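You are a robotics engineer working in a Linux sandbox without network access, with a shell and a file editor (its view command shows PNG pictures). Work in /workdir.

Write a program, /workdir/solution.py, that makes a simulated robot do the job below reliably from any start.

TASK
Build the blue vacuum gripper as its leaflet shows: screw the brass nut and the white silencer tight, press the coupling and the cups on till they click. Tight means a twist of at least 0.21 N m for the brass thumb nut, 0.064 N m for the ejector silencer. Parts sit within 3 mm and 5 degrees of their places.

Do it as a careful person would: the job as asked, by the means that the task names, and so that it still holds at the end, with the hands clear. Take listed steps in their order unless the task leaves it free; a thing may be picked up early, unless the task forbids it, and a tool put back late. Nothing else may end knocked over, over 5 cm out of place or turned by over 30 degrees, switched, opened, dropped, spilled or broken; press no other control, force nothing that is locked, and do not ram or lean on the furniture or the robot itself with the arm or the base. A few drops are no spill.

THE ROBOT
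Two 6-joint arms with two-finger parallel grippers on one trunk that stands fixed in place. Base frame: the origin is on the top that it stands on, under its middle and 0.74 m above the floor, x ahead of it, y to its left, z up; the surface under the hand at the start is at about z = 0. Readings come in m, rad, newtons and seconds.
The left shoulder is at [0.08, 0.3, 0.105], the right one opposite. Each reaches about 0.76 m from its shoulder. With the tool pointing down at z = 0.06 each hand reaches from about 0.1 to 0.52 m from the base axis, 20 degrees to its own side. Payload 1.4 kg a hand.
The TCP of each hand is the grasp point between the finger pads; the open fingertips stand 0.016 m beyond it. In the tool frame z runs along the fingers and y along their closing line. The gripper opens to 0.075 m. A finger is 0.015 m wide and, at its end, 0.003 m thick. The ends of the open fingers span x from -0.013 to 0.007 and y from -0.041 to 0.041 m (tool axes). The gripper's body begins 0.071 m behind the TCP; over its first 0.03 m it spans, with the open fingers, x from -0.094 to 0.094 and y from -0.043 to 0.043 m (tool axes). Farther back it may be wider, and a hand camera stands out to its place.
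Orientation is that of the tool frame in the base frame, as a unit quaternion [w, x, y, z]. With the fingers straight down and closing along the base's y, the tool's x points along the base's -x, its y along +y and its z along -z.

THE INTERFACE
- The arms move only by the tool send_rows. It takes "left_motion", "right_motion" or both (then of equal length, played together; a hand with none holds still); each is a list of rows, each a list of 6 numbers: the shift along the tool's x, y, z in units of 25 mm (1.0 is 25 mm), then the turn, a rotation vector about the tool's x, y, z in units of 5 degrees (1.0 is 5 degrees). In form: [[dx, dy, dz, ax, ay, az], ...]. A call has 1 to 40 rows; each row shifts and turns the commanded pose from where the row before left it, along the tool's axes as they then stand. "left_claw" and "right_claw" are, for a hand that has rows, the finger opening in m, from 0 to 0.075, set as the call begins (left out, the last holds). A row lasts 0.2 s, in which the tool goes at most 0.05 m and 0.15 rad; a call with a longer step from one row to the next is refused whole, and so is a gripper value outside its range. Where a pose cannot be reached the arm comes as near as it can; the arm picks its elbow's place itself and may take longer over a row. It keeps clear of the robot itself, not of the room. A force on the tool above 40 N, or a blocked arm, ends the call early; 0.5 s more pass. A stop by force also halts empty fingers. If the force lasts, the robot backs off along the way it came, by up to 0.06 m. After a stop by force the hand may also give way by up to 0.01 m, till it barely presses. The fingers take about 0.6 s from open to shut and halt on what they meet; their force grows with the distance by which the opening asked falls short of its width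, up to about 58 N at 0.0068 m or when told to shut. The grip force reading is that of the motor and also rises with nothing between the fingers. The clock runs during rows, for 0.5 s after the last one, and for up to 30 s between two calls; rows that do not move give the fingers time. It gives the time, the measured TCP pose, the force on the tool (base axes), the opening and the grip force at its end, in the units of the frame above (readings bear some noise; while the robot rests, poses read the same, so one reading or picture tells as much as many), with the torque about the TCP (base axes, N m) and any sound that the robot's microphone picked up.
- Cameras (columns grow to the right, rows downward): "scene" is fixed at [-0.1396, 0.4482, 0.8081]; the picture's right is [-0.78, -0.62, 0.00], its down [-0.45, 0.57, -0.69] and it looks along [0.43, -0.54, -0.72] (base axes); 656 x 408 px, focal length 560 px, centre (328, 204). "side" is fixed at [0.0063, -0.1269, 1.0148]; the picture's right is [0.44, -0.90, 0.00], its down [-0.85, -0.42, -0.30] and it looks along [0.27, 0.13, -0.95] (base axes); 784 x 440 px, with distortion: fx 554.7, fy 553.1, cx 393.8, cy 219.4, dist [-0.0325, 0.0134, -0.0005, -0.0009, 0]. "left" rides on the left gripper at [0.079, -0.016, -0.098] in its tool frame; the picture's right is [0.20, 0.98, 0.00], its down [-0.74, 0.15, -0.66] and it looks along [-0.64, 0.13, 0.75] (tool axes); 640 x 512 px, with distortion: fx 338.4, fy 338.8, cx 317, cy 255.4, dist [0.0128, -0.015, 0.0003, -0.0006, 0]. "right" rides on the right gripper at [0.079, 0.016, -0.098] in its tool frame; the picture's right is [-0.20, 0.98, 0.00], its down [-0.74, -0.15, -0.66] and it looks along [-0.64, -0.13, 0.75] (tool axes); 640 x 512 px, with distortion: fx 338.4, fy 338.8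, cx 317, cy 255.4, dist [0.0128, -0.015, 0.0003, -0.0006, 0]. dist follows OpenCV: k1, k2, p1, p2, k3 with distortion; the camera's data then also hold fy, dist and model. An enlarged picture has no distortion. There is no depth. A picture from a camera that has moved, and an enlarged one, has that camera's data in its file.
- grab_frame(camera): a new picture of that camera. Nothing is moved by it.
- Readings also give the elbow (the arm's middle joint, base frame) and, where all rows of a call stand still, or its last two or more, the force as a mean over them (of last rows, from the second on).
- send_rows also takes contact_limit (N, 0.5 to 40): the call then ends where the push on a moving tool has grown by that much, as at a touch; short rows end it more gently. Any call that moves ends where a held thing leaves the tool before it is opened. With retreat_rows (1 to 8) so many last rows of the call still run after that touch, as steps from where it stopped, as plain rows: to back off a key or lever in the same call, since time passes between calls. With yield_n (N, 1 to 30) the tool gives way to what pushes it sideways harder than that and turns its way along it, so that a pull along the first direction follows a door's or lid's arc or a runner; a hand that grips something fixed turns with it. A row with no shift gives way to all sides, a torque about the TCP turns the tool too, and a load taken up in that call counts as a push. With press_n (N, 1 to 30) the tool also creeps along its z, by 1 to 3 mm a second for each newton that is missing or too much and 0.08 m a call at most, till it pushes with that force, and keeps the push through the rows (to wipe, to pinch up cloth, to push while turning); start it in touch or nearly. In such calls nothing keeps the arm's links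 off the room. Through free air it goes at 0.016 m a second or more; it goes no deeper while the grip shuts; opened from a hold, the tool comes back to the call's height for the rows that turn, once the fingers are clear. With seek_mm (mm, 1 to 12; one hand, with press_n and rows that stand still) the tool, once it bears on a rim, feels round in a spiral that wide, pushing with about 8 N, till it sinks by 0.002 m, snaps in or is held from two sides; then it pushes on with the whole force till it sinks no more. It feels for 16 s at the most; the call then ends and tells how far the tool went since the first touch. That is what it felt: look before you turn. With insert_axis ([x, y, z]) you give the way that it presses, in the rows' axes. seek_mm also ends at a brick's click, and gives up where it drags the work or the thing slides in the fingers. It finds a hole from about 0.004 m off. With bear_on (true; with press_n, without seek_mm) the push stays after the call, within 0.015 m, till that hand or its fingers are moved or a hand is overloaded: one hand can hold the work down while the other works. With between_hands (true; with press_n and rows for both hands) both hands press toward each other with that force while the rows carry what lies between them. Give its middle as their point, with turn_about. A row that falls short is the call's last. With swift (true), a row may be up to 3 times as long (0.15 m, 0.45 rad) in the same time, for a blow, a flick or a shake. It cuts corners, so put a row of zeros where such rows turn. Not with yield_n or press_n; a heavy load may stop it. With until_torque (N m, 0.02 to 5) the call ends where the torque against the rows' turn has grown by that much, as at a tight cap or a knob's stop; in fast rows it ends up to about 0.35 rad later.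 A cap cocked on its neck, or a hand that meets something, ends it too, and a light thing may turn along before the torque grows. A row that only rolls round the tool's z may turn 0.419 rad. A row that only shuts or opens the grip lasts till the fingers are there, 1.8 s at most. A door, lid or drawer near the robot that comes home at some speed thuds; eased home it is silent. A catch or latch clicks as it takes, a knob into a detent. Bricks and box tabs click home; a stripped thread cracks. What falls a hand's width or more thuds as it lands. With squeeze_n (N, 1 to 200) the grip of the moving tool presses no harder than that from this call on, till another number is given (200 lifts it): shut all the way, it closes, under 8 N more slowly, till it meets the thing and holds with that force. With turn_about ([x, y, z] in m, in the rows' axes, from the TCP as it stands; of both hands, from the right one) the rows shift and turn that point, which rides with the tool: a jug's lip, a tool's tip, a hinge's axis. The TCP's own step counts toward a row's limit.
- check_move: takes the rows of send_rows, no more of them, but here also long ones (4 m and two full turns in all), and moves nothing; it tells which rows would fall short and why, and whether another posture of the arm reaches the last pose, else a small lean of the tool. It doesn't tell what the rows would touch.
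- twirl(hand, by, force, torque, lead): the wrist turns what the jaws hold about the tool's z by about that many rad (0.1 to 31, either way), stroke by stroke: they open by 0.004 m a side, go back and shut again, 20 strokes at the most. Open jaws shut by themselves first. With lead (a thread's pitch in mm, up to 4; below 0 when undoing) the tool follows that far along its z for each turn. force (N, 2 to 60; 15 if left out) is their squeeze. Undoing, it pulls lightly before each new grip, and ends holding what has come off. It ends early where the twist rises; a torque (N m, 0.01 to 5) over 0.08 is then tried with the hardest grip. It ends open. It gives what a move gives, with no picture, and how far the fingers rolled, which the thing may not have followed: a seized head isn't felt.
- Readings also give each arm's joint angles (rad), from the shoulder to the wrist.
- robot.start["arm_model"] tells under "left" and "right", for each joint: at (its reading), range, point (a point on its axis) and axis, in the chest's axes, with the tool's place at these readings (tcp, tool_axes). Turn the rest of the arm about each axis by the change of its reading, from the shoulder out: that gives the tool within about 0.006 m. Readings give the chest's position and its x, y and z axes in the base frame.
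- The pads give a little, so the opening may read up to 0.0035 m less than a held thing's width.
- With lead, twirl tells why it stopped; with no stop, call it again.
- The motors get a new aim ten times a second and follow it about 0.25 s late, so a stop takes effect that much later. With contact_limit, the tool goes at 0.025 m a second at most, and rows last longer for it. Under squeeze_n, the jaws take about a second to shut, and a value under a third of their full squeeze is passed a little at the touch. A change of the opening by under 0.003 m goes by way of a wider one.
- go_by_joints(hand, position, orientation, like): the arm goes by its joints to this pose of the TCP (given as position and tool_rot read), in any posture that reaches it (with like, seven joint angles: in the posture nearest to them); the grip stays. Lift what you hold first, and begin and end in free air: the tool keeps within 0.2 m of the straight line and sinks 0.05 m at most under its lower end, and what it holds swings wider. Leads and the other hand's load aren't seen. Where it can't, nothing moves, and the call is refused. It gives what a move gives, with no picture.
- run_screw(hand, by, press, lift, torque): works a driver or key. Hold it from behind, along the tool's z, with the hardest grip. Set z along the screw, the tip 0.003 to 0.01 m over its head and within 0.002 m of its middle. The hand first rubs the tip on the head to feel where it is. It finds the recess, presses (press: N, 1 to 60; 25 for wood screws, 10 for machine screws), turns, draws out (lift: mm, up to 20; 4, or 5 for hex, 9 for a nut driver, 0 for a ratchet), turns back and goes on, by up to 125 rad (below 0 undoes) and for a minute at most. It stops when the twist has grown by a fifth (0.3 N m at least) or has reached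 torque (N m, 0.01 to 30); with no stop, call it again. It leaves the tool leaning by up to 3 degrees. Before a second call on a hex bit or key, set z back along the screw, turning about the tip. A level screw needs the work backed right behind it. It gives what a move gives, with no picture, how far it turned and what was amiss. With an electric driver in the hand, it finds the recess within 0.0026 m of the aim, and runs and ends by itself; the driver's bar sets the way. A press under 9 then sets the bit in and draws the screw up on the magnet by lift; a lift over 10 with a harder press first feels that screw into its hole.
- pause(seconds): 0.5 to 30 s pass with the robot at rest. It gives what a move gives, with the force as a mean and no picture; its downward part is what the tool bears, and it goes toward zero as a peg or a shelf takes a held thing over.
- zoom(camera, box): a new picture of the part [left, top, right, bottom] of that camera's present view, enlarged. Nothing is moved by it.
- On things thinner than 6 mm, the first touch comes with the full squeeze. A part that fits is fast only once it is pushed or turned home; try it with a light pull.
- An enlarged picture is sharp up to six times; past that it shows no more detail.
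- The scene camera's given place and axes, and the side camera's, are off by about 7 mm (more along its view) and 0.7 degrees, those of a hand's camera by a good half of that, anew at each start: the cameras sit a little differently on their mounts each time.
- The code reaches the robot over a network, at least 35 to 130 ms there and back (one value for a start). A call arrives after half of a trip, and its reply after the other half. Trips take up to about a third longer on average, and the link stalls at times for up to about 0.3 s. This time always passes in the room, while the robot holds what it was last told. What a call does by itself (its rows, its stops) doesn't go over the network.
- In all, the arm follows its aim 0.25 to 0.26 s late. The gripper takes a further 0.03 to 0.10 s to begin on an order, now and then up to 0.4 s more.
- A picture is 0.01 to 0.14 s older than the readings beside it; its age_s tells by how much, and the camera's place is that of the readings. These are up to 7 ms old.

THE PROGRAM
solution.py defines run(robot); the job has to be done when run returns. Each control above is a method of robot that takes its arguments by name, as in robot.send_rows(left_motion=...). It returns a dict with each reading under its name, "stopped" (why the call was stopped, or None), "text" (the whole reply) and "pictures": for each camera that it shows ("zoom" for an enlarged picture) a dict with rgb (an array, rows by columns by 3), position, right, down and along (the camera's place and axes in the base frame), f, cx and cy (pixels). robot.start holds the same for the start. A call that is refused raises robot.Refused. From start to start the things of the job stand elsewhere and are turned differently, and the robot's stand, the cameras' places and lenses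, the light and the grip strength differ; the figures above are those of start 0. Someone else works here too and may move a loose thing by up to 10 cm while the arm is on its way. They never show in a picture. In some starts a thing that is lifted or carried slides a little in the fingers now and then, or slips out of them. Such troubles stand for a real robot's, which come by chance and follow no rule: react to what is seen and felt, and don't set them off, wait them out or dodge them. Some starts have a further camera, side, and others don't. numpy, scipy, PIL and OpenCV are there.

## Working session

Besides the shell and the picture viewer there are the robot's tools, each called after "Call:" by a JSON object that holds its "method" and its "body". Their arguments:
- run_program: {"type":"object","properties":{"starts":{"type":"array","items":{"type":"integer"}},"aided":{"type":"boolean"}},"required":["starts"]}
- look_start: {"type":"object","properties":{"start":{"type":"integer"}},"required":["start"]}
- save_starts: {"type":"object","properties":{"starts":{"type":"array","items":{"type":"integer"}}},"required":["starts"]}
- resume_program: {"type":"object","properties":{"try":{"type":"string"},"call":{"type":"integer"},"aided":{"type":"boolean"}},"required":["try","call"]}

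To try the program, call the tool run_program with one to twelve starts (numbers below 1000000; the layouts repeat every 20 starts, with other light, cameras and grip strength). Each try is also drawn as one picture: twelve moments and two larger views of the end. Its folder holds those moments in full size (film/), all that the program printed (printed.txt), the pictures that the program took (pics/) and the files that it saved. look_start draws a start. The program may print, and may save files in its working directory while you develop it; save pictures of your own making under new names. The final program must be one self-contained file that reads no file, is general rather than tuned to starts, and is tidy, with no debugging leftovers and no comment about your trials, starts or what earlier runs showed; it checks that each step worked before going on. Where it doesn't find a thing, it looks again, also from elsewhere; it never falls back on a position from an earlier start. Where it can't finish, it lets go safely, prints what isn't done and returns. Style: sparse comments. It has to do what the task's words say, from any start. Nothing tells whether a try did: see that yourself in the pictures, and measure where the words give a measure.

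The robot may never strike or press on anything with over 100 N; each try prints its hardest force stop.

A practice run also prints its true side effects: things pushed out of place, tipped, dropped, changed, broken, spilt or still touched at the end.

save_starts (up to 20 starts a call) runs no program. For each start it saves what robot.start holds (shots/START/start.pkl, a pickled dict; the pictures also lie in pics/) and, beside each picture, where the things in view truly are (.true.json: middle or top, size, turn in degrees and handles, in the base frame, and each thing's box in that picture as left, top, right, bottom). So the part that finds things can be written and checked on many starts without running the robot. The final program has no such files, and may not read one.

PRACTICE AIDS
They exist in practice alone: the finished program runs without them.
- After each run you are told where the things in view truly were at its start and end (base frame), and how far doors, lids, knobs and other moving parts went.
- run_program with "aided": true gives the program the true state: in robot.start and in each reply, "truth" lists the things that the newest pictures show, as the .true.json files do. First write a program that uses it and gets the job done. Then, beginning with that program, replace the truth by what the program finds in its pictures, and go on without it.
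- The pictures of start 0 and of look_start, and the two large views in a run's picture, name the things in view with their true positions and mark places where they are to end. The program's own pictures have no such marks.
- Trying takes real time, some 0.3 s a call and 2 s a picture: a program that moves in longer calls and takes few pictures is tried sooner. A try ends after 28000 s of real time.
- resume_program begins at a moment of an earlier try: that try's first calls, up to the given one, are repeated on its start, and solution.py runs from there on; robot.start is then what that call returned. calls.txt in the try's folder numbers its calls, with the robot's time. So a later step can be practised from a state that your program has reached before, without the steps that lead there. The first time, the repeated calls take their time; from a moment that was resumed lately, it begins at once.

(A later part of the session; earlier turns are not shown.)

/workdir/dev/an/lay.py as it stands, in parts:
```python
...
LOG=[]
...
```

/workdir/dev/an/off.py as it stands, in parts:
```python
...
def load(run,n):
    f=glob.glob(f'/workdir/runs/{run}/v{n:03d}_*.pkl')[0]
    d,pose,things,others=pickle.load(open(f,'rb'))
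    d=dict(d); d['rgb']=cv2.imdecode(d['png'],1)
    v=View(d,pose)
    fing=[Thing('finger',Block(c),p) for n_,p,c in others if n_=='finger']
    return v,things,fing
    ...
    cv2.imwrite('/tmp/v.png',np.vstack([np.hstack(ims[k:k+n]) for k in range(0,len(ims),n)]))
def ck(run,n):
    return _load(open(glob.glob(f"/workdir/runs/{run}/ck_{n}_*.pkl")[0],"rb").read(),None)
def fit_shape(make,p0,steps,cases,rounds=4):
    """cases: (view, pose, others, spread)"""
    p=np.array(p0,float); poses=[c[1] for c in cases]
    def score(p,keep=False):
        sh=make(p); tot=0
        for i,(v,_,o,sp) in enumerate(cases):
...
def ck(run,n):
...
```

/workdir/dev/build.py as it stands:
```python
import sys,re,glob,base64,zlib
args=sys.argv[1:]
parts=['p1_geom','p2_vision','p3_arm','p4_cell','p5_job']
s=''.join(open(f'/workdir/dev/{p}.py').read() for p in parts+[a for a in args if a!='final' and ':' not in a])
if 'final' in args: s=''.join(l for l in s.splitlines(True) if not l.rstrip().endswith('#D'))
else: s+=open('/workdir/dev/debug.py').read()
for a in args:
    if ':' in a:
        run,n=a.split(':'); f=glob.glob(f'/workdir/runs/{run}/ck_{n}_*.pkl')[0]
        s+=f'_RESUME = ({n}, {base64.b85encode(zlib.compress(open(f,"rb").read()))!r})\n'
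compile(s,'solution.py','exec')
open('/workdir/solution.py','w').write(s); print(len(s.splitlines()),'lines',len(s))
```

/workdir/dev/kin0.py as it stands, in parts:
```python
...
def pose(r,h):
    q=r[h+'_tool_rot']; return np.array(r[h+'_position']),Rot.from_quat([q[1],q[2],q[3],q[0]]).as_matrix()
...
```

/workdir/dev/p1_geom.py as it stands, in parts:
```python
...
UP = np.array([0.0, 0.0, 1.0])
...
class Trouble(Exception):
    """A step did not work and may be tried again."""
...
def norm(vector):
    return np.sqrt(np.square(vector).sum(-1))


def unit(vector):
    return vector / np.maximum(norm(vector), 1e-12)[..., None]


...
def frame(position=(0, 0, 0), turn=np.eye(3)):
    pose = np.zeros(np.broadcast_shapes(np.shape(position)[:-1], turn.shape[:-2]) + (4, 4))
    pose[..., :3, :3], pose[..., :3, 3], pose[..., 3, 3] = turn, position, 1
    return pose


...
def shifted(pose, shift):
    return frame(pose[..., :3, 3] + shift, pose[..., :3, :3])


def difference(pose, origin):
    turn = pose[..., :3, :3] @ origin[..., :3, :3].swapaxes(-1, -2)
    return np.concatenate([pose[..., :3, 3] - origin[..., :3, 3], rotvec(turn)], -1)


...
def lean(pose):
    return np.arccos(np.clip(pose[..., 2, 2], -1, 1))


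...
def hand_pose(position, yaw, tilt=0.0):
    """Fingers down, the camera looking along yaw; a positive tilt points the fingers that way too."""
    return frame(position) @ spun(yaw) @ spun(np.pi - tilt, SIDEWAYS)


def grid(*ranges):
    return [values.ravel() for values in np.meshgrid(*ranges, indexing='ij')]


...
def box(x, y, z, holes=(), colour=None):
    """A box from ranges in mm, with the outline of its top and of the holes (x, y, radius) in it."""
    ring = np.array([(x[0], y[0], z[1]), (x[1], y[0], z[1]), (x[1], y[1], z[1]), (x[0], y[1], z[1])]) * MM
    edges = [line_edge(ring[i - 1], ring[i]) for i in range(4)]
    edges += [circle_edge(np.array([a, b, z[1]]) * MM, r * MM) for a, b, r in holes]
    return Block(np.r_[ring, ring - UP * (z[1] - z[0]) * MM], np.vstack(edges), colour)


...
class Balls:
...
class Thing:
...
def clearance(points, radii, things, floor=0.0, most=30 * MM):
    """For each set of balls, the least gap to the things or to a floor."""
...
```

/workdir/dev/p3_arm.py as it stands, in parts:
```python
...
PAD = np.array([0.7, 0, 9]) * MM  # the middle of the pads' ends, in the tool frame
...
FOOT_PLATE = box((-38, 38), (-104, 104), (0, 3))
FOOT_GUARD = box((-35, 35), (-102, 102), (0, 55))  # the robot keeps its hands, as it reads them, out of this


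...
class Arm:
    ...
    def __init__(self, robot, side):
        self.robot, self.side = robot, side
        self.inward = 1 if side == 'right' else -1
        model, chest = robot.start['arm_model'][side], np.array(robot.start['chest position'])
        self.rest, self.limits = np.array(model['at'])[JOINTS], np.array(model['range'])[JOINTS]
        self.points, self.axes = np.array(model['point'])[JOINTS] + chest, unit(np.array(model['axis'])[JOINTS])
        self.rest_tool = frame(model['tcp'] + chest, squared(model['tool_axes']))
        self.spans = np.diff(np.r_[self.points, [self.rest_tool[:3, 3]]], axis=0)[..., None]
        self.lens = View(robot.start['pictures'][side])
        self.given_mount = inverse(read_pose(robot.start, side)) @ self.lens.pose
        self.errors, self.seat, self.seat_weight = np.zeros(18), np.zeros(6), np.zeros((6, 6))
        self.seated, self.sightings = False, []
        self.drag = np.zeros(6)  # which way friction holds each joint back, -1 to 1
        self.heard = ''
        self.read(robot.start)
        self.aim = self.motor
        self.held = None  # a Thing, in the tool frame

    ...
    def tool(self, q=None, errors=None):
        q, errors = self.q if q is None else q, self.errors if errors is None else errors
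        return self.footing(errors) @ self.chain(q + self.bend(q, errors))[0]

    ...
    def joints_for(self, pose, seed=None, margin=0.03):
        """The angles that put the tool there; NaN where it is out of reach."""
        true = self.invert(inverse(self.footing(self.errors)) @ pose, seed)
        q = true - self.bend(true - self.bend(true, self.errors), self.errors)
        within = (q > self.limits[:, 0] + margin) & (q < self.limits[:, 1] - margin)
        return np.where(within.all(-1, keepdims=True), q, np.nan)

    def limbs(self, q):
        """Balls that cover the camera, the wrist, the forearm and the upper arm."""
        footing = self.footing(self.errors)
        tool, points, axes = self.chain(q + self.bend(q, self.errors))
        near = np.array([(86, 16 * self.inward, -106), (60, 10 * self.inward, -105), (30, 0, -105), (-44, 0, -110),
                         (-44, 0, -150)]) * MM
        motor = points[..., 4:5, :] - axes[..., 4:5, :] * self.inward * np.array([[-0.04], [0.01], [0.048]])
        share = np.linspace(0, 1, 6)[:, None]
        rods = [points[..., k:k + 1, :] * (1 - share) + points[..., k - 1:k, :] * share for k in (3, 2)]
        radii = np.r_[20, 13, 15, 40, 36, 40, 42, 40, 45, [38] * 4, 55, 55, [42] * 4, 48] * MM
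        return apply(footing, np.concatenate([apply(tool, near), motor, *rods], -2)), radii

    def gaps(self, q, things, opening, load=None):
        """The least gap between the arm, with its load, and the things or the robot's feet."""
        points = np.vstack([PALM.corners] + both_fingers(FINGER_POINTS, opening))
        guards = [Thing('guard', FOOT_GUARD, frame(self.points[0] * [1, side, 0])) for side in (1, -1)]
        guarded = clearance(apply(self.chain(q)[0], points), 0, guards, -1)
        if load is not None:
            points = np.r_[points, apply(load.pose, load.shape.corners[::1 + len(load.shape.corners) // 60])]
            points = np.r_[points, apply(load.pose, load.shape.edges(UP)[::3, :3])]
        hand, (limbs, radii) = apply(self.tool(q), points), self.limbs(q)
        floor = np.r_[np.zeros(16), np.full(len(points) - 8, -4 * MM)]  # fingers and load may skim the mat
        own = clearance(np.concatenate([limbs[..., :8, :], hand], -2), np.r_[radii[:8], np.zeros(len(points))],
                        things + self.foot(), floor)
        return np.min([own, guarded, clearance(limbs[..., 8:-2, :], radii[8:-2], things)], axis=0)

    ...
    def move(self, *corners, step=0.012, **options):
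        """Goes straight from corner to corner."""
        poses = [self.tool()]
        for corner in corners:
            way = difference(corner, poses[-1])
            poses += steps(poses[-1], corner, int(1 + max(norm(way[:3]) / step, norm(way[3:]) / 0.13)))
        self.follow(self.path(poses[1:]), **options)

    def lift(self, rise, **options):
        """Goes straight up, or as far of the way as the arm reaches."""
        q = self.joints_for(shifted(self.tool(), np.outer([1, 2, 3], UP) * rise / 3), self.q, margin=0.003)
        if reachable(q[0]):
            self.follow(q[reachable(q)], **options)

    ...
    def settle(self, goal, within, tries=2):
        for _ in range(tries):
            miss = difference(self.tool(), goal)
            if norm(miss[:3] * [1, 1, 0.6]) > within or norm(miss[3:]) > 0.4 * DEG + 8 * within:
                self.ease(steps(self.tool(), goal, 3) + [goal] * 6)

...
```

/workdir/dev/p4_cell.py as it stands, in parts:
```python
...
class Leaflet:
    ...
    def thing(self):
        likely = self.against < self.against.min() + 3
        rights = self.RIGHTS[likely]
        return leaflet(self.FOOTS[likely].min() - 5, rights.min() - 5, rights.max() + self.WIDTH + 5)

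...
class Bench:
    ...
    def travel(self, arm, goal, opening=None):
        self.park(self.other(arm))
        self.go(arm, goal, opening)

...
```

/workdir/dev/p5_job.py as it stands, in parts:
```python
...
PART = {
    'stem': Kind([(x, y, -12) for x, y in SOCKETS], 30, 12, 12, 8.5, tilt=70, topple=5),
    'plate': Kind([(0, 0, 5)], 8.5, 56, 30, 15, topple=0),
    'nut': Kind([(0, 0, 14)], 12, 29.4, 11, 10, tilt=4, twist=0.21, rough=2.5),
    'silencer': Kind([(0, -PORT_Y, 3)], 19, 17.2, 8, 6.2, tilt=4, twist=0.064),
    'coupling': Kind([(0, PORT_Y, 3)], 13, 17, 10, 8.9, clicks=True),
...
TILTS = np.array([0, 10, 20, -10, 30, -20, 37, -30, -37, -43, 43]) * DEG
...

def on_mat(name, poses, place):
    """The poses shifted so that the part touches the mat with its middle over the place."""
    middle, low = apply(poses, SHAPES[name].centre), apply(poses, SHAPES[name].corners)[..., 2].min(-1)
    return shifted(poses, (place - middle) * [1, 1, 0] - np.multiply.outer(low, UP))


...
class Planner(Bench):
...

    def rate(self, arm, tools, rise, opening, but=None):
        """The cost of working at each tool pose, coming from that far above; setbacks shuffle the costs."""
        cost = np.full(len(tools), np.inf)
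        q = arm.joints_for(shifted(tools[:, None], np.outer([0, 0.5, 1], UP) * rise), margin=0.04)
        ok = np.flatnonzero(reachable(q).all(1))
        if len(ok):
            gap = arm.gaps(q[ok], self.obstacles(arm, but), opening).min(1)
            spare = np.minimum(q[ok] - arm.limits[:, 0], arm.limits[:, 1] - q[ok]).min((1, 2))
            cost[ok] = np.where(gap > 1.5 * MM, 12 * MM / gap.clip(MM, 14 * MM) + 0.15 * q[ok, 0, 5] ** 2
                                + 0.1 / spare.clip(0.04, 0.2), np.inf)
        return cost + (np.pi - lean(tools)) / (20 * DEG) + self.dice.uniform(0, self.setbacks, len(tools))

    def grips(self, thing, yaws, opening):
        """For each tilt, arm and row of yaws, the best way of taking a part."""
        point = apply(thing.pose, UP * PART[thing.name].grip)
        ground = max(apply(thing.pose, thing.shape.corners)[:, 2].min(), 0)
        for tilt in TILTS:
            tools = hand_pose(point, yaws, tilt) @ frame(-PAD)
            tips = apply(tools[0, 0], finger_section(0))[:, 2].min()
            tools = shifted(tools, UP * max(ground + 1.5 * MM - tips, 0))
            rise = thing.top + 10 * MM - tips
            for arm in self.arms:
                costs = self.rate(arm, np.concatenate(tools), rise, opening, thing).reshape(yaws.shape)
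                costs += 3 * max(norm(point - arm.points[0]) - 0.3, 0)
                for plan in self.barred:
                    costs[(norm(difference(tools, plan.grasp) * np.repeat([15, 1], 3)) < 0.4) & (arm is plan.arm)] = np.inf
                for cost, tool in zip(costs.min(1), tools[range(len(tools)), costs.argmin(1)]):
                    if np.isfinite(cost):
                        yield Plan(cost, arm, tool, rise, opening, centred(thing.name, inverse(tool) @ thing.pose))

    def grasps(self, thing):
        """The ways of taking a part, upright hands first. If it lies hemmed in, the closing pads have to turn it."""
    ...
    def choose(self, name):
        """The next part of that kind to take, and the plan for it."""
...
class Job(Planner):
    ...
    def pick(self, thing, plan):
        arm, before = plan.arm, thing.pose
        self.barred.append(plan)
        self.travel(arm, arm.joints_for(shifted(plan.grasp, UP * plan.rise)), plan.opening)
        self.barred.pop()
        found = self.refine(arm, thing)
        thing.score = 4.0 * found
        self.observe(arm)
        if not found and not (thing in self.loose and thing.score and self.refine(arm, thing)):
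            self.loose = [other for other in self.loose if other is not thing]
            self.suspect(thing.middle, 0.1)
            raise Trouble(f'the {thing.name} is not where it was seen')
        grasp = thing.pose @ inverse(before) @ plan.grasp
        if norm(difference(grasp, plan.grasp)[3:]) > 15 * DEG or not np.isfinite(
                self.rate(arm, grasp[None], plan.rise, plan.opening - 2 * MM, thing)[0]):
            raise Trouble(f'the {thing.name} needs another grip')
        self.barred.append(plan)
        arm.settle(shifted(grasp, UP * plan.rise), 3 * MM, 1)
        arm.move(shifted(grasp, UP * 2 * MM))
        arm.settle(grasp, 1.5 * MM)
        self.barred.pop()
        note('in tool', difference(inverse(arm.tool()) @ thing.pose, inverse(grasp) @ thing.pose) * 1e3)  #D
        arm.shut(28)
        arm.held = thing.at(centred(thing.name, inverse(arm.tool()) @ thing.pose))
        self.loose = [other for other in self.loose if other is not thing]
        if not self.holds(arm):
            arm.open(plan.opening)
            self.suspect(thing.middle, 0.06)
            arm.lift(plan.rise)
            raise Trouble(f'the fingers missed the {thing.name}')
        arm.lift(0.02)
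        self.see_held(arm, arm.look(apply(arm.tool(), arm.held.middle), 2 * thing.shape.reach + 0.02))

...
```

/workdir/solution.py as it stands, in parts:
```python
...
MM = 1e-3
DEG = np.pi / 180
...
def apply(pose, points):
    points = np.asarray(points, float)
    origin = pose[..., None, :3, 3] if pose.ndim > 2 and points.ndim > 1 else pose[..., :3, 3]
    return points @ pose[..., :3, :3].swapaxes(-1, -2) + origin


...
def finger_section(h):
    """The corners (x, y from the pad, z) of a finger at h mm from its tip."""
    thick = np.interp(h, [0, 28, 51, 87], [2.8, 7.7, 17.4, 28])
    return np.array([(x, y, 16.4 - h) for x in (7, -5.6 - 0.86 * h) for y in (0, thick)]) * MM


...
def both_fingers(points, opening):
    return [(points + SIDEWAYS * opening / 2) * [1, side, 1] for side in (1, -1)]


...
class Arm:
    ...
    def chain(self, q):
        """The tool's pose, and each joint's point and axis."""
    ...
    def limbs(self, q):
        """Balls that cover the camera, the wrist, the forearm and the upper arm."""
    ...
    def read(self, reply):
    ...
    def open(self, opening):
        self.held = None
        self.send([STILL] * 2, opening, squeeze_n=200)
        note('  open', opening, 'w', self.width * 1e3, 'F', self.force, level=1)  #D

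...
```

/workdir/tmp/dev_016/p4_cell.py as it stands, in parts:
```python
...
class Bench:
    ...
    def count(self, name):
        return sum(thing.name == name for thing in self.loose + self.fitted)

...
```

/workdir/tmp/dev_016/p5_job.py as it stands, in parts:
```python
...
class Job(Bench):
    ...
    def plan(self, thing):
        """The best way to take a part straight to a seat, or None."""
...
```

```bash
cd /workdir && cp /tmp/sol_023.py solution.py && cat > /tmp/g9.py <<'E'
exec(open('/workdir/dev/an/off.py').read())
from scipy.optimize import least_squares
np.set_printoptions(precision=1,suppress=True,linewidth=200)
j=ck('023_start52',253); arm=j.arms[0]
out=pickle.load(open('/workdir/runs/025_start3/guard3.pkl','rb'))
FP=np.vstack([np.linspace(s[k],s[k+2],4+h//3) for k in (0,1) for h in range(0,88,3) for s in [finger_section(h)]])
Q=np.array([(a+b)/2 for _,a,b,*_ in out]); T=arm.chain(Q)[0]; O=np.array([o[0] for o in out])
P=np.array([apply(t,np.vstack(both_fingers(FP,o))) for t,o in zip(T,O)])*1e3
C=(apply(T,np.array([86,16,-106])*MM))*1e3
PL=np.array([(x,y,z) for x in np.linspace(-92,10,8) for y in (-47,0,47) for z in (-70,-101)])*MM
W=apply(T,PL)*1e3
L=arm.limbs(Q)[0]*1e3
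r=np.hypot(P[...,0],P[...,1]); k=r.argmin(1); rw=np.hypot(W[...,0],W[...,1]); kw=rw.argmin(1)
for i in np.argsort(P[range(len(P)),k,2]):
    print('f',round(r[i,k[i]]),round(P[i,k[i],2]),'| palm',round(rw[i,kw[i]]),round(W[i,kw[i],2]),'| cam',round(np.hypot(*C[i,:2])),round(C[i,2]),'| bearing',round(np.arctan2(T[i,1,3],T[i,0,3])/DEG),'limbs',np.hypot(L[i,3:9,0],L[i,3:9,1]).round())
E
python /tmp/g9.py | awk 'NR%2'
```

```text
f 55 32 | palm 29 51 | cam 186 154 | bearing -10 limbs [80. 69. 67. 29. 38. 74.]
f 57 44 | palm 32 64 | cam 194 160 | bearing -5 limbs [74. 56. 49. 49. 76. 47.]
f 55 51 | palm 34 76 | cam 212 138 | bearing -21 limbs [88. 80. 77. 48. 53. 78.]
f 58 54 | palm 38 80 | cam 216 135 | bearing -20 limbs [86. 77. 73. 54. 65. 73.]
f 59 58 | palm 37 78 | cam 188 172 | bearing -1 limbs [64. 44. 37. 49. 80. 37.]
f 60 59 | palm 34 76 | cam 171 190 | bearing 3 limbs [57. 32. 23. 45. 81. 24.]
f 58 60 | palm 40 82 | cam 195 164 | bearing -4 limbs [67. 51. 45. 51. 80. 45.]
f 60 62 | palm 45 90 | cam 218 133 | bearing -6 limbs [82. 74. 70. 74. 96. 71.]
f 53 65 | palm 29 85 | cam 185 183 | bearing -11 limbs [65. 47. 40. 36. 66. 35.]
f 55 66 | palm 36 89 | cam 197 164 | bearing 2 limbs [66. 51. 45. 58. 88. 46.]
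f 61 67 | palm 56 67 | cam 180 169 | bearing -37 limbs [103. 107. 110.  66.  43. 109.]
f 55 69 | palm 39 97 | cam 210 139 | bearing 2 limbs [ 75.  66.  63.  86. 116.  62.]
f 54 71 | palm 43 69 | cam 220 127 | bearing -22 limbs [106. 110. 113.  74.  54. 131.]
f 52 73 | palm 31 93 | cam 182 187 | bearing 9 limbs [59. 42. 36. 44. 75. 44.]
f 47 75 | palm 42 72 | cam 136 156 | bearing -51 limbs [ 96. 105. 109.  92.  95. 104.]
f 43 77 | palm 32 106 | cam 206 132 | bearing 8 limbs [ 68.  63.  61.  80. 109.  60.]
f 43 81 | palm 32 110 | cam 211 125 | bearing -12 limbs [73. 72. 71. 70. 91. 71.]
f 61 81 | palm 57 80 | cam 188 117 | bearing -56 limbs [101. 102. 103.  53.  16. 104.]
f 35 82 | palm 23 112 | cam 210 118 | bearing -26 limbs [83. 83. 84. 62. 69. 84.]
f 45 84 | palm 31 110 | cam 199 161 | bearing 8 limbs [63. 53. 49. 68. 98. 49.]
f 61 87 | palm 56 117 | cam 197 154 | bearing -51 limbs [103. 103. 104.  56.  27. 101.]
f 46 87 | palm 24 105 | cam 177 194 | bearing 5 limbs [ 55.  43.  40.  84. 120.  54.]
f 63 88 | palm 58 87 | cam 176 140 | bearing -47 limbs [101. 103. 104.  55.  19. 106.]
f 44 89 | palm 35 89 | cam 212 114 | bearing 9 limbs [ 80.  82.  83. 111. 141.  82.]
f 43 89 | palm 38 89 | cam 212 125 | bearing -16 limbs [73. 73. 73. 72. 92. 73.]
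f 39 90 | palm 20 115 | cam 194 175 | bearing 4 limbs [64. 54. 51. 52. 78. 55.]
f 43 92 | palm 19 110 | cam 160 216 | bearing 3 limbs [ 56.  44.  41.  87. 123.  57.]
f 40 93 | palm 15 114 | cam 178 205 | bearing -21 limbs [61. 50. 48.  6. 41. 40.]
f 41 94 | palm 28 123 | cam 203 153 | bearing -8 limbs [64. 59. 57. 65. 91. 56.]
f 43 95 | palm 36 93 | cam 210 123 | bearing 5 limbs [ 77.  81.  82. 115. 146.  88.]
f 43 96 | palm 33 95 | cam 209 132 | bearing 0 limbs [ 72.  72.  72.  95. 123.  71.]
f 42 97 | palm 24 116 | cam 159 219 | bearing 3 limbs [ 48.  32.  28.  75. 112.  38.]
f 34 97 | palm 29 97 | cam 188 133 | bearing -49 limbs [79. 80. 81. 31.  9. 82.]
f 41 98 | palm 26 125 | cam 198 169 | bearing 0 limbs [60. 52. 48. 63. 93. 48.]
f 41 99 | palm 31 96 | cam 207 161 | bearing -13 limbs [ 68.  63.  61.  84. 113.  67.]
f 55 101 | palm 49 129 | cam 134 111 | bearing -82 limbs [106. 101. 100.  50.  14.  93.]
f 40 102 | palm 27 103 | cam 205 138 | bearing 10 limbs [ 66.  66.  66.  81. 107.  67.]
f 41 103 | palm 30 134 | cam 209 141 | bearing -13 limbs [ 69.  68.  68.  81. 107.  68.]
f 39 104 | palm 27 104 | cam 217 129 | bearing -17 limbs [ 89.  94.  97.  73.  73. 108.]
f 39 106 | palm 26 103 | cam 205 137 | bearing -1 limbs [65. 66. 66. 72. 95. 69.]
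f 40 106 | palm 26 107 | cam 207 125 | bearing 10 limbs [ 70.  73.  75. 100. 129.  74.]
f 31 108 | palm 27 107 | cam 167 114 | bearing -56 limbs [71. 73. 74. 30. 26. 75.]
f 43 108 | palm 38 108 | cam 213 141 | bearing -10 limbs [ 74.  74.  74.  80. 101.  74.]
f 37 109 | palm 22 139 | cam 201 151 | bearing 3 limbs [ 61.  59.  59.  79. 109.  58.]
f 42 109 | palm 38 110 | cam 214 131 | bearing -13 limbs [ 76.  79.  80.  84. 104.  80.]
f 32 110 | palm 28 111 | cam 184 130 | bearing -32 limbs [ 79.  87.  90.  47.  29. 103.]
f 33 112 | palm 7 134 | cam 167 215 | bearing 3 limbs [37. 20. 13. 50. 87. 13.]
f 41 113 | palm 31 143 | cam 211 148 | bearing -9 limbs [74. 74. 74. 77. 98. 74.]
f 33 113 | palm 17 137 | cam 172 211 | bearing 4 limbs [ 45.  30.  24.  65. 102.  25.]
f 36 114 | palm 27 144 | cam 202 150 | bearing 9 limbs [ 66.  65.  65.  92. 123.  64.]
f 59 114 | palm 55 145 | cam 178 164 | bearing -49 limbs [ 98.  99. 100.  51.  18. 101.]
f 54 116 | palm 49 116 | cam 124 152 | bearing -83 limbs [118. 118. 119.  90.  83. 120.]
f 34 116 | palm 27 116 | cam 199 152 | bearing 9 limbs [ 67.  67.  66.  97. 128.  65.]
f 22 117 | palm 16 113 | cam 176 199 | bearing -25 limbs [64. 62. 62. 12. 26. 62.]
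f 38 119 | palm 24 115 | cam 202 154 | bearing 1 limbs [ 65.  67.  67. 101. 133.  75.]
f 22 121 | palm 17 120 | cam 186 145 | bearing -41 limbs [69. 71. 72. 32. 34. 74.]
f 21 122 | palm 17 152 | cam 171 171 | bearing -27 limbs [61. 61. 62. 17. 31. 64.]
f 32 123 | palm 20 153 | cam 208 159 | bearing -23 limbs [78. 79. 79. 61. 72. 80.]
f 38 123 | palm 32 129 | cam 198 64 | bearing 7 limbs [ 83. 104. 112. 131. 155. 112.]
f 22 128 | palm 11 154 | cam 179 208 | bearing -16 limbs [49. 42. 41. 21. 53. 40.]
f 28 129 | palm 17 130 | cam 195 95 | bearing 9 limbs [ 67.  83.  89.  98. 119.  90.]
f 25 131 | palm 15 133 | cam 194 126 | bearing 1 limbs [ 61.  70.  74.  93. 120.  73.]
f 22 132 | palm 11 135 | cam 189 104 | bearing -12 limbs [ 60.  75.  81.  90. 112.  80.]
f 52 133 | palm 43 162 | cam 116 152 | bearing -89 limbs [111. 107. 105.  66.  50. 104.]
f 20 134 | palm 13 133 | cam 188 170 | bearing -8 limbs [48. 48. 48. 59. 88. 48.]
f 20 135 | palm 11 135 | cam 187 171 | bearing 1 limbs [47. 47. 47. 66. 97. 46.]
f 16 136 | palm 12 136 | cam 181 131 | bearing -46 limbs [65. 70. 73. 45. 53. 74.]
f 20 137 | palm 13 167 | cam 186 173 | bearing 1 limbs [ 49.  48.  48.  73. 105.  48.]
f 56 138 | palm 52 138 | cam 155 174 | bearing -63 limbs [100. 101. 102.  57.  34. 103.]
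f 16 140 | palm 12 177 | cam 126 120 | bearing -92 limbs [55. 54. 56. 28. 48. 46.]
f 37 140 | palm 33 139 | cam 159 127 | bearing -76 limbs [ 82.  87.  91.  42.  12. 101.]
f 50 143 | palm 42 172 | cam 123 159 | bearing -84 limbs [105. 100.  99.  53.  30.  95.]
f 47 144 | palm 43 143 | cam 135 183 | bearing -56 limbs [ 98. 100. 102.  56.  33. 104.]
f 14 148 | palm 10 146 | cam 134 134 | bearing -88 limbs [54. 53. 55. 17. 39. 53.]
f 59 148 | palm 55 148 | cam 182 184 | bearing -68 limbs [100. 101. 102.  59.  40. 103.]
f 17 149 | palm 10 150 | cam 186 166 | bearing 8 limbs [ 49.  53.  55.  82. 113.  54.]
f 16 151 | palm 7 150 | cam 182 187 | bearing 9 limbs [ 42.  42.  41.  68. 100.  41.]
f 21 151 | palm 20 181 | cam 180 198 | bearing 10 limbs [ 50.  47.  46.  82. 117.  45.]
f 15 152 | palm 5 183 | cam 191 188 | bearing -28 limbs [60. 60. 61. 37. 54. 61.]
f 17 154 | palm 3 153 | cam 180 190 | bearing 9 limbs [ 41.  40.  40.  68. 101.  39.]
f 14 155 | palm 8 155 | cam 181 189 | bearing -4 limbs [41. 41. 42. 58. 89. 41.]
f 17 156 | palm 13 157 | cam 159 184 | bearing -29 limbs [64. 74. 78. 31. 12. 96.]
f 17 157 | palm 2 156 | cam 179 193 | bearing 4 limbs [39. 39. 39. 64. 97. 38.]
f 25 159 | palm 20 159 | cam 183 122 | bearing -60 limbs [ 78.  90.  96.  59.  47. 107.]
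f 14 176 | palm 2 182 | cam 184 119 | bearing -59 limbs [ 73.  90.  98.  79.  83. 101.]
```

```bash
cd /workdir && cp -r dev /workdir/tmp/dev_023 && python - <<'E'
import re
def sub(path, old, new, count=1):
    s=open(path).read()
    assert s.count(old)>=1, old
    if count==1: assert s.count(old)==1, (old, s.count(old))
    open(path,'w').write(s.replace(old,new))
A='dev/p3_arm.py'; J='dev/p5_job.py'; C='dev/p4_cell.py'
sub(A,'''FOOT_GUARD = box((-35, 35), (-102, 102), (0, 55))  # the robot keeps its hands, as it reads them, out of this
''','''# The robot keeps its hands, as it reads them, out of these.
FOOT_GUARD = Balls(np.r_[np.linspace((0, -67, 44.5), (0, 67, 44.5), 11), [(0, 0, 95), (0, 0, 113)]] * MM,
                   np.r_[[44.5] * 11, 65, 65] * MM)
POLE_GUARD = Thing('guard', Balls(np.array([45 * UP]) * MM, np.array([60]) * MM), frame())
''')
sub(A,'''        guards = [Thing('guard', FOOT_GUARD, frame(self.points[0] * [1, side, 0])) for side in (1, -1)]
        guarded = clearance(apply(self.chain(q)[0], points), 0, guards, -1)
''','''        guards = [POLE_GUARD] + [Thing('guard', FOOT_GUARD, frame(self.points[0] * [1, side, 0])) for side in (1, -1)]
        margins = np.r_[19, [-2] * 8, [2.5] * (len(points) - 8)] * MM
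        guarded = clearance(apply(self.chain(q)[0], np.r_[[self.camera_middle], points]), margins, guards, -1)
''')
sub(A,'''        near = np.array([(86, 16 * self.inward, -106), (60, 10 * self.inward, -105), (30, 0, -105), (-44, 0, -110),
                         (-44, 0, -150)]) * MM
''','''        near = np.array([(60, 10 * self.inward, -105), (30, 0, -105), (-44, 0, -110), (-44, 0, -150)]) * MM
        near = np.r_[[self.camera_middle], near]
''')
sub(A,'''        self.errors, self.seat, self''','''        self.camera_middle = np.array([86, 16 * self.inward, -106]) * MM
        self.errors, self.seat, self''')
sub(A,'''    def lift(self, rise, **options):
        """Goes straight up, or as far of the way as the arm reaches."""
        q = self.joints_for(shifted(self.tool(), np.outer([1, 2, 3], UP) * rise / 3), self.q, margin=0.003)
''','''    def lift(self, rise, way=UP, **options):
        """Goes up in a straight line, or as far of the way as the arm reaches."""
        q = self.joints_for(shifted(self.tool(), np.outer([1, 2, 3], way) * rise / 3), self.q, margin=0.003)
''')
sub(J,'''def on_mat(''','''def backward(tools):
    """The way back along the fingers that rises by one unit."""
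    return tools[..., :3, 2] / tools[..., 2:3, 2]


def on_mat(''')
sub(J,'''    def rate(self, arm, tools, rise, opening, but=None):
        """The cost of working at each tool pose, coming from that far above; setbacks shuffle the costs."""
        cost = np.full(len(tools), np.inf)
        q = arm.joints_for(shifted(tools[:, None], np.outer([0, 0.5, 1], UP) * rise), margin=0.04)
''','''    def rate(self, arm, tools, rise, opening, but=None, way=UP):
        """The cost of working at each tool pose, coming from that far above; setbacks shuffle the costs."""
        cost = np.full(len(tools), np.inf)
        q = arm.joints_for(shifted(tools[:, None], np.array([[0], [0.5], [1]]) * rise * way[..., None, :]), margin=0.04)
''')
sub(J,'''        for tilt in TILTS:
            tools = hand_pose(point, yaws, tilt) @ frame(-PAD)
''','''        for aside, tilt in zip(*grid([0, 3.5 * MM, -3.5 * MM], TILTS)):
            tools = hand_pose(point, yaws, tilt) @ frame(-PAD - [aside, 0, 0])
''')
sub(J,'''            rise = thing.top + 10 * MM - tips
            for arm in self.arms:
                costs = self.rate(arm, np.concatenate(tools), rise, opening, thing).reshape(yaws.shape)
                costs += 3 * max(norm(point - arm.points[0]) - 0.3, 0)
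''','''            rise, flat = thing.top + 10 * MM - tips, np.concatenate(tools)
            for arm in self.arms:
                costs = self.rate(arm, flat, rise, opening, thing, backward(flat)).reshape(yaws.shape)
                costs += 3 * max(norm(point - arm.points[0]) - 0.3, 0) + 3 * (aside != 0)
''')
sub(J,'''        self.travel(arm, arm.joints_for(shifted(plan.grasp, UP * plan.rise)), plan.opening)
''','''        self.travel(arm, arm.joints_for(shifted(plan.grasp, backward(plan.grasp) * plan.rise)), plan.opening)
''')
sub(J,'''        if norm(difference(grasp, plan.grasp)[3:]) > 15 * DEG or not np.isfinite(
                self.rate(arm, grasp[None], plan.rise, plan.opening - 2 * MM, thing)[0]):
''','''        way = backward(grasp)
        if norm(difference(grasp, plan.grasp)[3:]) > 15 * DEG or not np.isfinite(
                self.rate(arm, grasp[None], plan.rise, plan.opening - 2 * MM, thing, way)[0]):
''')
sub(J,'''        arm.settle(shifted(grasp, UP * plan.rise), 3 * MM, 1)
        arm.move(shifted(grasp, UP * 2 * MM))
''','''        arm.settle(shifted(grasp, way * plan.rise), 3 * MM, 1)
        arm.move(shifted(grasp, way * 2 * MM))
''')
sub(J,'''            arm.lift(plan.rise)
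            raise Trouble(f'the fingers missed the {thing.name}')
        arm.lift(0.02)
''','''            arm.lift(plan.rise, way)
            raise Trouble(f'the fingers missed the {thing.name}')
        arm.lift(0.02, way)
''')
s=open('dev/an/off.py').read()
s+='''
_ck2=ck
def ck(run,n):
    j=_ck2(run,n)
    for a in j.arms: a.camera_middle=np.array([86, 16 * a.inward, -106]) * MM
    return j
'''
open('dev/an/off.py','w').write(s)
E
python dev/build.py; grep -n "MARK" runs/023_start52/log.txt | tail -22; grep -v '^  ' runs/023_start63/log.txt | grep -E 'MARK|PLAN|TROUBLE|part' | cut -c1-200
```

```text
2020 lines 102551
151:[100 #44] MARK stem
194:[149 #66] MARK stem
233:[178 #87] MARK stem
278:[222 #111] MARK stem
318:[255 #133] MARK plate
334:[267 #138] MARK plate
387:[311 #162] MARK nut
535:[505 #253] MARK silencer
548:[516 #259] MARK silencer
555:[530 #262] MARK silencer
572:[555 #270] MARK silencer
574:[555 #270] MARK silencer
630:[602 #286] MARK silencer
642:[611 #288] MARK silencer
654:[627 #291] MARK silencer
665:[633 #293] MARK silencer
[84 #40] MARK stem
[84 #40] PLAN stem direct [ 127.2 -192.6   23.5]mm right 3.1 tilt 0 None
[88 #42] part stem [np.float64(0.79), np.float64(0.22)] 112 [ 129.2 -189.4   -0.5]mm [ 2.1  3.2 -0.5  8.3  9.4 -0. ]
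[120 #62] MARK stem
[120 #62] PLAN stem direct [99.6 18.  23.5]mm right 3.1 tilt 0 None
[124 #65] part stem [np.float64(0.65), np.float64(0.22)] 92 [98.9 21.   2.4]mm [-0.7  3.   2.4  3.9 13.8 -0. ]
[152 #84] MARK stem
[152 #84] PLAN stem direct [429.4  95.4  23.5]mm left 4.8 tilt 10 None
[164 #89] part stem [np.float64(0.83), np.float64(0.14)] 120 [429.   93.4  -1.6]mm [-0.5 -2.  -1.6  4.9 12.2 -0. ]
[196 #108] MARK stem
[196 #108] PLAN stem shifting [  29.1 -149.4    7.8]mm right 6.2 tilt 10 [ 108.4 -187.2   11.6]mm
[213 #112] part stem [np.float64(0.74), np.float64(0.24)] 111 [  37.5 -170.1   10.7]mm [  2.4   1.7  -0.9   4.2   1.6 110.7]
[213 #113] TROUBLE the stem needs another grip
[213 #113] MARK stem
[213 #113] PLAN stem shifting [  29.  -148.5    7.1]mm right 10.3 tilt 20 [  70.  -145.7   11.6]mm
[213 #113] TROUBLE no free way for the right arm
[213 #113] MARK stem
[213 #113] TROUBLE no hand can take the stem
[213 #113] MARK stem
[241 #116] PLAN stem shifting [  29.8 -148.2    7.8]mm right 7.2 tilt 10 [ 146.  -190.3   11.6]mm
[258 #120] part stem [np.float64(0.72), np.float64(0.24)] 108 [  37.6 -170.5   11.1]mm [  1.9   0.1  -0.5   4.6   1.8 112.1]
[258 #121] TROUBLE the stem needs another grip
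[258 #121] MARK stem
[258 #121] TROUBLE no hand can take the stem
[258 #121] MARK stem
[264 #123] TROUBLE no hand can take the stem
[264 #123] MARK stem
[273 #125] TROUBLE no hand can take the stem
[273 #125] MARK stem
[282 #127] TROUBLE no hand can take the stem
[282 #127] MARK stem
[290 #129] TROUBLE no hand can take the stem
```

```bash
cd /workdir && cat > /tmp/b1.py <<'E'
exec(open('/workdir/dev/an/lay.py').read())
for run,n,name in (('023_start63',108,'stem'),('023_start63',113,'stem'),('023_start63',121,'stem'),('023_start52',253,'silencer'),('023_start52',259,'silencer')):
    j=ck(run,n); j.barred=[]; j.setbacks=0
    th=[t for t in j.loose if t.name==name]
    if not th: continue
    th=th[0]; t=time.time()
    P=list(j.grasps(th))
    print(run,n,th.middle,np.arctan2(*th.pose[1::-1,2])/DEG,len(P),round(time.time()-t,1))
    for p in sorted(P,key=lambda p:p.cost)[:7]:
        q=p.arm.joints_for(p.grasp)
        print('  ',p.arm.side,round(p.cost,1),'tilt',round(180-lean(p.grasp)/DEG),'x',p.grasp[:3,0],'z',p.grasp[:3,2],'op',p.opening,'hold x',round(apply(p.hold,UP*PART[name].grip)[0]*1e3,1),'q',q)
    LOG.clear()
    try: j.choose(name); print(LOG[-1])
    except Trouble as e: print(e)
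E
python /tmp/b1.py
```

```text
023_start63 108 [ 0.029 -0.149  0.008] 105.0 4 1.9
   right 4.4 tilt 10 x [-0.492 -0.853  0.174] z [-0.087 -0.15  -0.985] op 0.046 hold x 0.2 q [ 1.5   -0.022  2.34   1.022  1.497  0.518]
   right 6.8 tilt 10 x [-0.492 -0.853  0.174] z [-0.087 -0.15  -0.985] op 0.046 hold x -3.2 q [ 1.507 -0.034  2.352  1.022  1.496  0.525]
   right 8.1 tilt 10 x [-0.492 -0.853  0.174] z [-0.087 -0.15  -0.985] op 0.046 hold x 3.6 q [ 1.493 -0.01   2.329  1.022  1.498  0.511]
   left 13.8 tilt 43 x [ 0.366  0.633 -0.682] z [-0.341 -0.591 -0.731] op 0.046 hold x 1.8 q [ 1.497  0.306  2.035  0.171  1.164 -0.463]
('PLAN', 'stem', 'righting', array([ 0.029, -0.149,  0.008]), 'left', np.float64(25.3), 'tilt', 43, array([ 0.125, -0.047,  0.   ]))
023_start52 253 [ 0.109 -0.231  0.015] 0.0 8 2.6
   right 7.7 tilt 20 x [-0.94   0.     0.342] z [-0.342  0.    -0.94 ] op 0.0312 hold x 4.2 q [ 0.399 -0.133  2.496  1.14   1.425  0.391]
   right 8.3 tilt 30 x [-0.866  0.     0.5  ] z [-0.5    0.    -0.866] op 0.0312 hold x 4.2 q [0.351 0.069 2.426 1.181 1.385 0.32 ]
   left 8.7 tilt 37 x [-0.692 -0.399  0.602] z [-0.521 -0.301 -0.799] op 0.0312 hold x 0.7 q [1.19  0.977 1.004 1.086 0.912 1.712]
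   left 9.0 tilt 37 x [-0.692 -0.399  0.602] z [-0.521 -0.301 -0.799] op 0.0312 hold x 4.2 q [1.185 0.979 1.009 1.083 0.912 1.705]
   right 9.7 tilt 37 x [-0.799  0.     0.602] z [-0.602  0.    -0.799] op 0.0312 hold x 4.2 q [0.327 0.208 2.376 1.217 1.363 0.276]
   left 9.9 tilt 43 x [-0.633 -0.366  0.682] z [-0.591 -0.341 -0.731] op 0.0312 hold x 4.2 q [1.163 0.989 1.055 1.023 0.806 1.692]
   right 11.0 tilt 43 x [-0.731  0.     0.682] z [-0.682  0.    -0.731] op 0.0312 hold x 4.2 q [0.312 0.323 2.332 1.251 1.347 0.242]
('PLAN', 'silencer', 'shifting', array([ 0.109, -0.231,  0.015]), 'right', np.float64(10.3), 'tilt', 20, array([ 0.19, -0.05,  0.  ]))
023_start52 259 [ 0.108 -0.232  0.014] 15.205794790313078 6 2.5
   right 8.5 tilt 20 x [-0.94   0.     0.342] z [-0.342  0.    -0.94 ] op 0.0312 hold x 4.2 q [ 0.396 -0.138  2.5    1.141  1.426  0.388]
   right 9.1 tilt 30 x [-0.866  0.     0.5  ] z [-0.5    0.    -0.866] op 0.0312 hold x 4.2 q [0.348 0.066 2.43  1.181 1.387 0.317]
   left 9.4 tilt 37 x [-0.692 -0.399  0.602] z [-0.521 -0.301 -0.799] op 0.0312 hold x 4.2 q [1.187 0.982 1.005 1.083 0.912 1.708]
   left 10.0 tilt 43 x [-0.633 -0.366  0.682] z [-0.591 -0.341 -0.731] op 0.0312 hold x 4.2 q [1.166 0.991 1.052 1.022 0.806 1.695]
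   right 11.1 tilt 37 x [-0.799  0.     0.602] z [-0.602  0.    -0.799] op 0.0312 hold x 4.2 q [0.324 0.204 2.38  1.216 1.365 0.274]
   right 13.1 tilt 43 x [-0.731  0.     0.682] z [-0.682  0.    -0.731] op 0.0312 hold x 4.2 q [0.309 0.32  2.337 1.25  1.349 0.24 ]
('PLAN', 'silencer', 'shifting', array([ 0.108, -0.232,  0.014]), 'right', np.float64(11.1), 'tilt', 20, array([ 0.19, -0.05,  0.  ]))
```

```bash
cd /workdir && grep -h '\] body ' runs/02[123]_*/log.txt | awk '{c=$6; s=$5; k=(s<0.55?"lowsup":(c<40?"lowcount":"ok")); n[k]++} END{for(k in n) print k,n[k]}'; grep '\] body ' runs/02[23]_*/log.txt | awk '$5<0.55||$6<40' | cut -c1-130; ls runs/023_start41 | grep -E 'body|fitted' | grep jpg | tail -22 | tr '\n' ' '
```

```text
lowsup 8
lowcount 107
ok 596
runs/022_start27/log.txt:[232 #133] body right 1 13 [ 1.5 -1.  -0.8  1.7  0.  -3.4]
runs/022_start27/log.txt:[235 #135] body right 1 12 [ 0.4 -0.5 -0.8  1.1  0.1 -2.2]
runs/022_start27/log.txt:[550 #295] body right 0.95 35 [ -0.2  -0.1  -0.9   0.4 -15.1   0.5]
runs/022_start27/log.txt:[572 #309] body right 0.91 32 [ 0.2 -0.1 -0.5  1.3 -2.1 -2.1]
runs/022_start27/log.txt:[575 #311] body right 0.91 31 [ 0.5 -0.7 -0.5  0.9 -1.5 -3.1]
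runs/022_start27/log.txt:[586 #319] body right 0.95 37 [  0.4  -0.8  -1.1   1.4 -14.3  -0.5]
runs/022_start27/log.txt:[638 #352] body right 0.92 23 [ 0.35  0.81  0.26 -0.98 -0.73 -0.51]
runs/022_start27/log.txt:[640 #354] body right 0.92 22 [-0.2  0.5 -0.1 -2.1 -1.1 -0.3]
runs/022_start27/log.txt:[652 #361] body right 1 24 [-0.67 -0.4  -0.52 -1.09 -0.66 -0.64]
runs/022_start27/log.txt:[708 #397] body right 0.97 38 [ 0.   0.3 -0.1 -1.9  2.9  0.5]
runs/022_start27/log.txt:[711 #399] body right 1 38 [ 0.4   0.1  -0.29  0.91  0.62  0.16]
runs/022_start27/log.txt:[723 #406] body right 1 30 [ 0.1 -0.8 -0.1 -1.3  2.1 -2.1]
runs/022_start28/log.txt:[256 #137] body right 1 13 [ 0.9 -0.3 -0.7  1.9  0.3 -1.6]
runs/022_start28/log.txt:[258 #139] body right 1 13 [ 1.1 -0.7 -0.4  1.4 -0.1 -3.2]
runs/022_start28/log.txt:[568 #287] body right 0.92 35 [-0.5 -0.3 -0.2  1.5 -6.5  0.7]
runs/022_start28/log.txt:[591 #301] body right 0.97 36 [  0.    0.1  -1.2  -8.8 -14.9  -5.9]
runs/022_start28/log.txt:[594 #303] body right 0.94 33 [-0.2 -0.7 -0.9  1.9 -0.8 -3.8]
runs/022_start28/log.txt:[606 #311] body right 0.92 36 [-0.5 -0.9 -0.6 -1.7 -1.9 -3.7]
runs/022_start28/log.txt:[665 #349] body right 0.96 22 [-0.1   0.56 -0.   -0.37 -0.49 -1.23]
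runs/022_start28/log.txt:[668 #351] body right 0.96 23 [-0.  -0.1 -0.1 -0.2 -1.1 -2.9]
runs/022_start28/log.txt:[676 #357] body right 1 24 [-0.65 -0.49 -0.48 -0.8  -0.57 -0.66]
runs/022_start28/log.txt:[697 #371] body right 0.89 32 [ 0.5 -0.5 -0.4  1.2 -3.2 -3.1]
runs/022_start28/log.txt:[700 #373] body right 0.89 34 [-0.  -0.1 -1.   2.5 -3.  -1.2]
runs/022_start28/log.txt:[708 #379] body right 1 34 [ -0.1  -0.2  -1.3   4.1 -12.4   0.5]
runs/022_start30/log.txt:[270 #144] body right 1 12 [ 0.09 -0.78 -0.76  1.09  0.03 -0.86]
runs/022_start30/log.txt:[272 #146] body right 1 12 [ 0.2  -0.91 -0.76  0.66 -0.01 -1.1 ]
runs/022_start30/log.txt:[613 #310] body right 0.95 35 [-0.1  0.3 -0.3  1.3 -0.2 -3.1]
runs/022_start30/log.txt:[747 #393] body right 0.92 36 [ 0.8  0.3 -0.8  1.2 -4.4 -2.9]
runs/022_start30/log.txt:[750 #395] body right 1 39 [ 1.1 -0.1 -0.4  1.1 -3.9 -3.4]
runs/022_start30/log.txt:[758 #401] body right 0.95 35 [ 0.2 -0.1 -0.2  0.3 -2.  -2.9]
runs/022_start30/log.txt:[783 #415] body left 0.89 24 [ 0.2 -0.1  0.2 11.7 -5.1  2.9]
runs/022_start30/log.txt:[786 #417] body left 0.88 22 [-0.2 -0.8 -0.2 10.4 -4.3  1.2]
runs/022_start30/log.txt:[795 #423] body left 0.96 24 [-0.1 -0.2 -0.1 17.3 -7.8  3.3]
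runs/022_start31/log.txt:[216 #129] body right 1 12 [ 1.2 -1.  -1.1  1.2  0.1 -3.8]
runs/022_start31/log.txt:[219 #131] body right 1 12 [ 1.  -0.7 -1.   1.4  0.1 -3.4]
runs/022_start31/log.txt:[539 #289] body right 0.95 35 [ 0.1 -0.9 -0.7 -4.8 -6.2 -2.6]
runs/022_start31/log.txt:[561 #304] body right 0.94 33 [ 0.3 -1.  -0.3  0.5 -0.6 -5.7]
runs/022_start31/log.txt:[573 #312] body right 1 36 [ 0.2 -1.2 -0.   0.1  0.9 -5.1]
runs/022_start31/log.txt:[659 #369] body right 0.89 24 [ 0.13 -0.69  0.08  0.97 -0.55 -0.24]
runs/022_start31/log.txt:[662 #371] body right 0.93 25 [-0.14 -0.36 -0.16  0.84 -0.69  0.36]
runs/022_start31/log.txt:[671 #377] body right 1 25 [ 0.3 -1.9  0.1 10.3 -8.4  6.4]
runs/022_start32/log.txt:[294 #163] body right 0 0 [0. 0. 0. 0. 0. 0.]
runs/022_start32/log.txt:[296 #165] body right 0 0 [0. 0. 0. 0. 0. 0.]
runs/023_start33/log.txt:[264 #136] body right 0 0 [-0.45  0.17  0.06  0.    0.    0.  ]
runs/023_start33/log.txt:[267 #138] body right 0 0 [-0.37  0.08  0.    0.    0.    0.  ]
runs/023_start33/log.txt:[585 #290] body right 0.92 35 [ 0.6 -0.3  0.3  0.8  0.7 -3.8]
runs/023_start33/log.txt:[723 #360] body right 0.94 32 [ 0.1  1.1 -0.3 -1.5 -1.4 -1.1]
runs/023_start33/log.txt:[726 #362] body right 0.94 31 [ 0.5  0.9 -0.1 -0.9 -1.9 -2.4]
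runs/023_start33/log.txt:[735 #368] body right 0.96 26 [-0.74  0.06 -0.36 -0.65 -0.87 -1.19]
runs/023_start33/log.txt:[795 #403] body left 1 24 [ 0.  -0.3  0.2  0.1  1.  -2.7]
runs/023_start33/log.txt:[798 #405] body left 1 23 [-0.1 -0.4 -0.1  0.6  0.9 -3.2]
runs/023_start33/log.txt:[807 #411] body left 1 24 [ 0.2 -0.1  0.3  0.5  0.5 -2.4]
runs/023_start40/log.txt:[274 #154] body right 0 0 [0. 0. 0. 0. 0. 0.]
runs/023_start40/log.txt:[277 #156] body right 0 0 [0. 0. 0. 0. 0. 0.]
runs/023_start40/log.txt:[596 #314] body right 0.89 33 [-0.7  0.6 -0.3  0.9 -6.3  1.3]
runs/023_start40/log.txt:[620 #329] body right 0.89 32 [ 0.1 -0.6 -0.2 -4.1  5.4  1.4]
runs/023_start40/log.txt:[632 #337] body right 0.86 32 [ 0.4 -1.6 -0.1 -4.8  5.8 -0.7]
runs/023_start40/log.txt:[697 #374] body right 0.95 38 [ -0.3   0.9  -0.6   0.6 -11.4   2. ]
runs/023_start40/log.txt:[700 #376] body right 0.97 35 [  0.2   0.2  -0.7  -0.4 -16.    0.3]
runs/023_start40/log.txt:[708 #382] body right 0.92 33 [-0.9  0.4  0.8 -3.1 -7.   2.4]
runs/023_start40/log.txt:[762 #415] body right 1 23 [-0.2  0.7 -0.1  1.6 -1.3  0.5]
runs/023_start40/log.txt:[765 #417] body right 1 23 [-0.3  1.1 -0.2 -1.  -0.2  2. ]
runs/023_start40/log.txt:[773 #423] body right 1 24 [-0.3 -0.  -0.5  8.3 -8.1  6.5]
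runs/023_start41/log.txt:[226 #129] body right 1 14 [ 0.8 -0.6 -0.4  1.1 -0.1 -4.7]
runs/023_start41/log.txt:[228 #131] body right 1 13 [ 0.6 -0.6 -0.2  1.6 -0.2 -6.1]
runs/023_start41/log.txt:[586 #293] body right 1 38 [-0.5 -0.3 -1.4 -2.7 -6.3 -1.4]
runs/023_start41/log.txt:[704 #355] body right 1 39 [-0.2  0.2 -1.2 -1.2 -8.4 -0.1]
runs/023_start41/log.txt:[716 #363] body right 1 38 [ 0.6 -1.1 -1.1 -0.8 -7.  -3.6]
runs/023_start41/log.txt:[776 #398] body left 0.96 23 [-0.2  1.2 -0.2 -2.1  2.7 -4. ]
runs/023_start41/log.txt:[779 #400] body left 1 23 [-0.1  1.  -0.1 -2.2  2.8 -4.1]
runs/023_start41/log.txt:[788 #406] body left 0.86 24 [ 0.3  2.5  0.1 -1.9  1.2 -1.1]
runs/023_start41/log.txt:[788 #407] body left 0.89 24 [ 0.   2.1 -0.  -1.5  1.3 -1.5]
runs/023_start45/log.txt:[8 #8] body right 0.47 144 [  2.9   0.1   1.3 -11.1   0.6 -19.5]
runs/023_start45/log.txt:[249 #140] body right 1 37 [0.6 0.3 0.  3.4 0.1 0.9]
runs/023_start45/log.txt:[252 #142] body right 1 35 [ 0.48 -0.56 -0.1   0.44 -0.12 -0.02]
runs/023_start45/log.txt:[576 #294] body right 0.94 34 [-1.17  0.65 -0.24  0.23 -0.31  0.49]
runs/023_start45/log.txt:[601 #309] body right 0.89 33 [ 0.4 -0.7 -0.8  1.   3.4 -1.8]
runs/023_start45/log.txt:[613 #317] body right 0.95 39 [-0.3 -0.6 -1.1  1.  11.8 -1.9]
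runs/023_start45/log.txt:[734 #383] body right 0.95 38 [-0.   0.5 -0.2 -2.3 -8.7  0.3]
runs/023_start45/log.txt:[737 #385] body right 0.92 36 [-0.1 -0.  -0.5 -1.5 -7.7 -1.3]
runs/023_start45/log.txt:[746 #391] body right 0.92 33 [-0.3  0.   0.2 -1.5 -5.5 -0.7]
runs/023_start45/log.txt:[767 #405] body right 0.92 22 [ 0.1 -0.2  0.1  4.6 -4.2  3.4]
runs/023_start45/log.txt:[770 #407] body right 0.96 23 [ 0.1 -0.5  0.   7.9 -6.   3. ]
runs/023_start45/log.txt:[778 #413] body right 1 23 [ 0.4 -0.5  0.4  7.4 -6.1  4.8]
runs/023_start52/log.txt:[295 #153] body right 1 19 [ 1.5 -1.3 -0.3  1.2 -0.3 -4.8]
v105_body.jpg v107_body.jpg v108_body.jpg v109_fitted.jpg v114_body.jpg v116_body.jpg v117_body.jpg v118_fitted.jpg v123_body.jpg v125_body.jpg v126_body.jpg v127_fitted.jpg v132_body.jpg v134_body.jpg v135_body.jpg v136_fitted.jpg v141_body.jpg v143_body.jpg v144_body.jpg v145_fitted.jpg v146_body.jpg v147_fitted.jpg 
```

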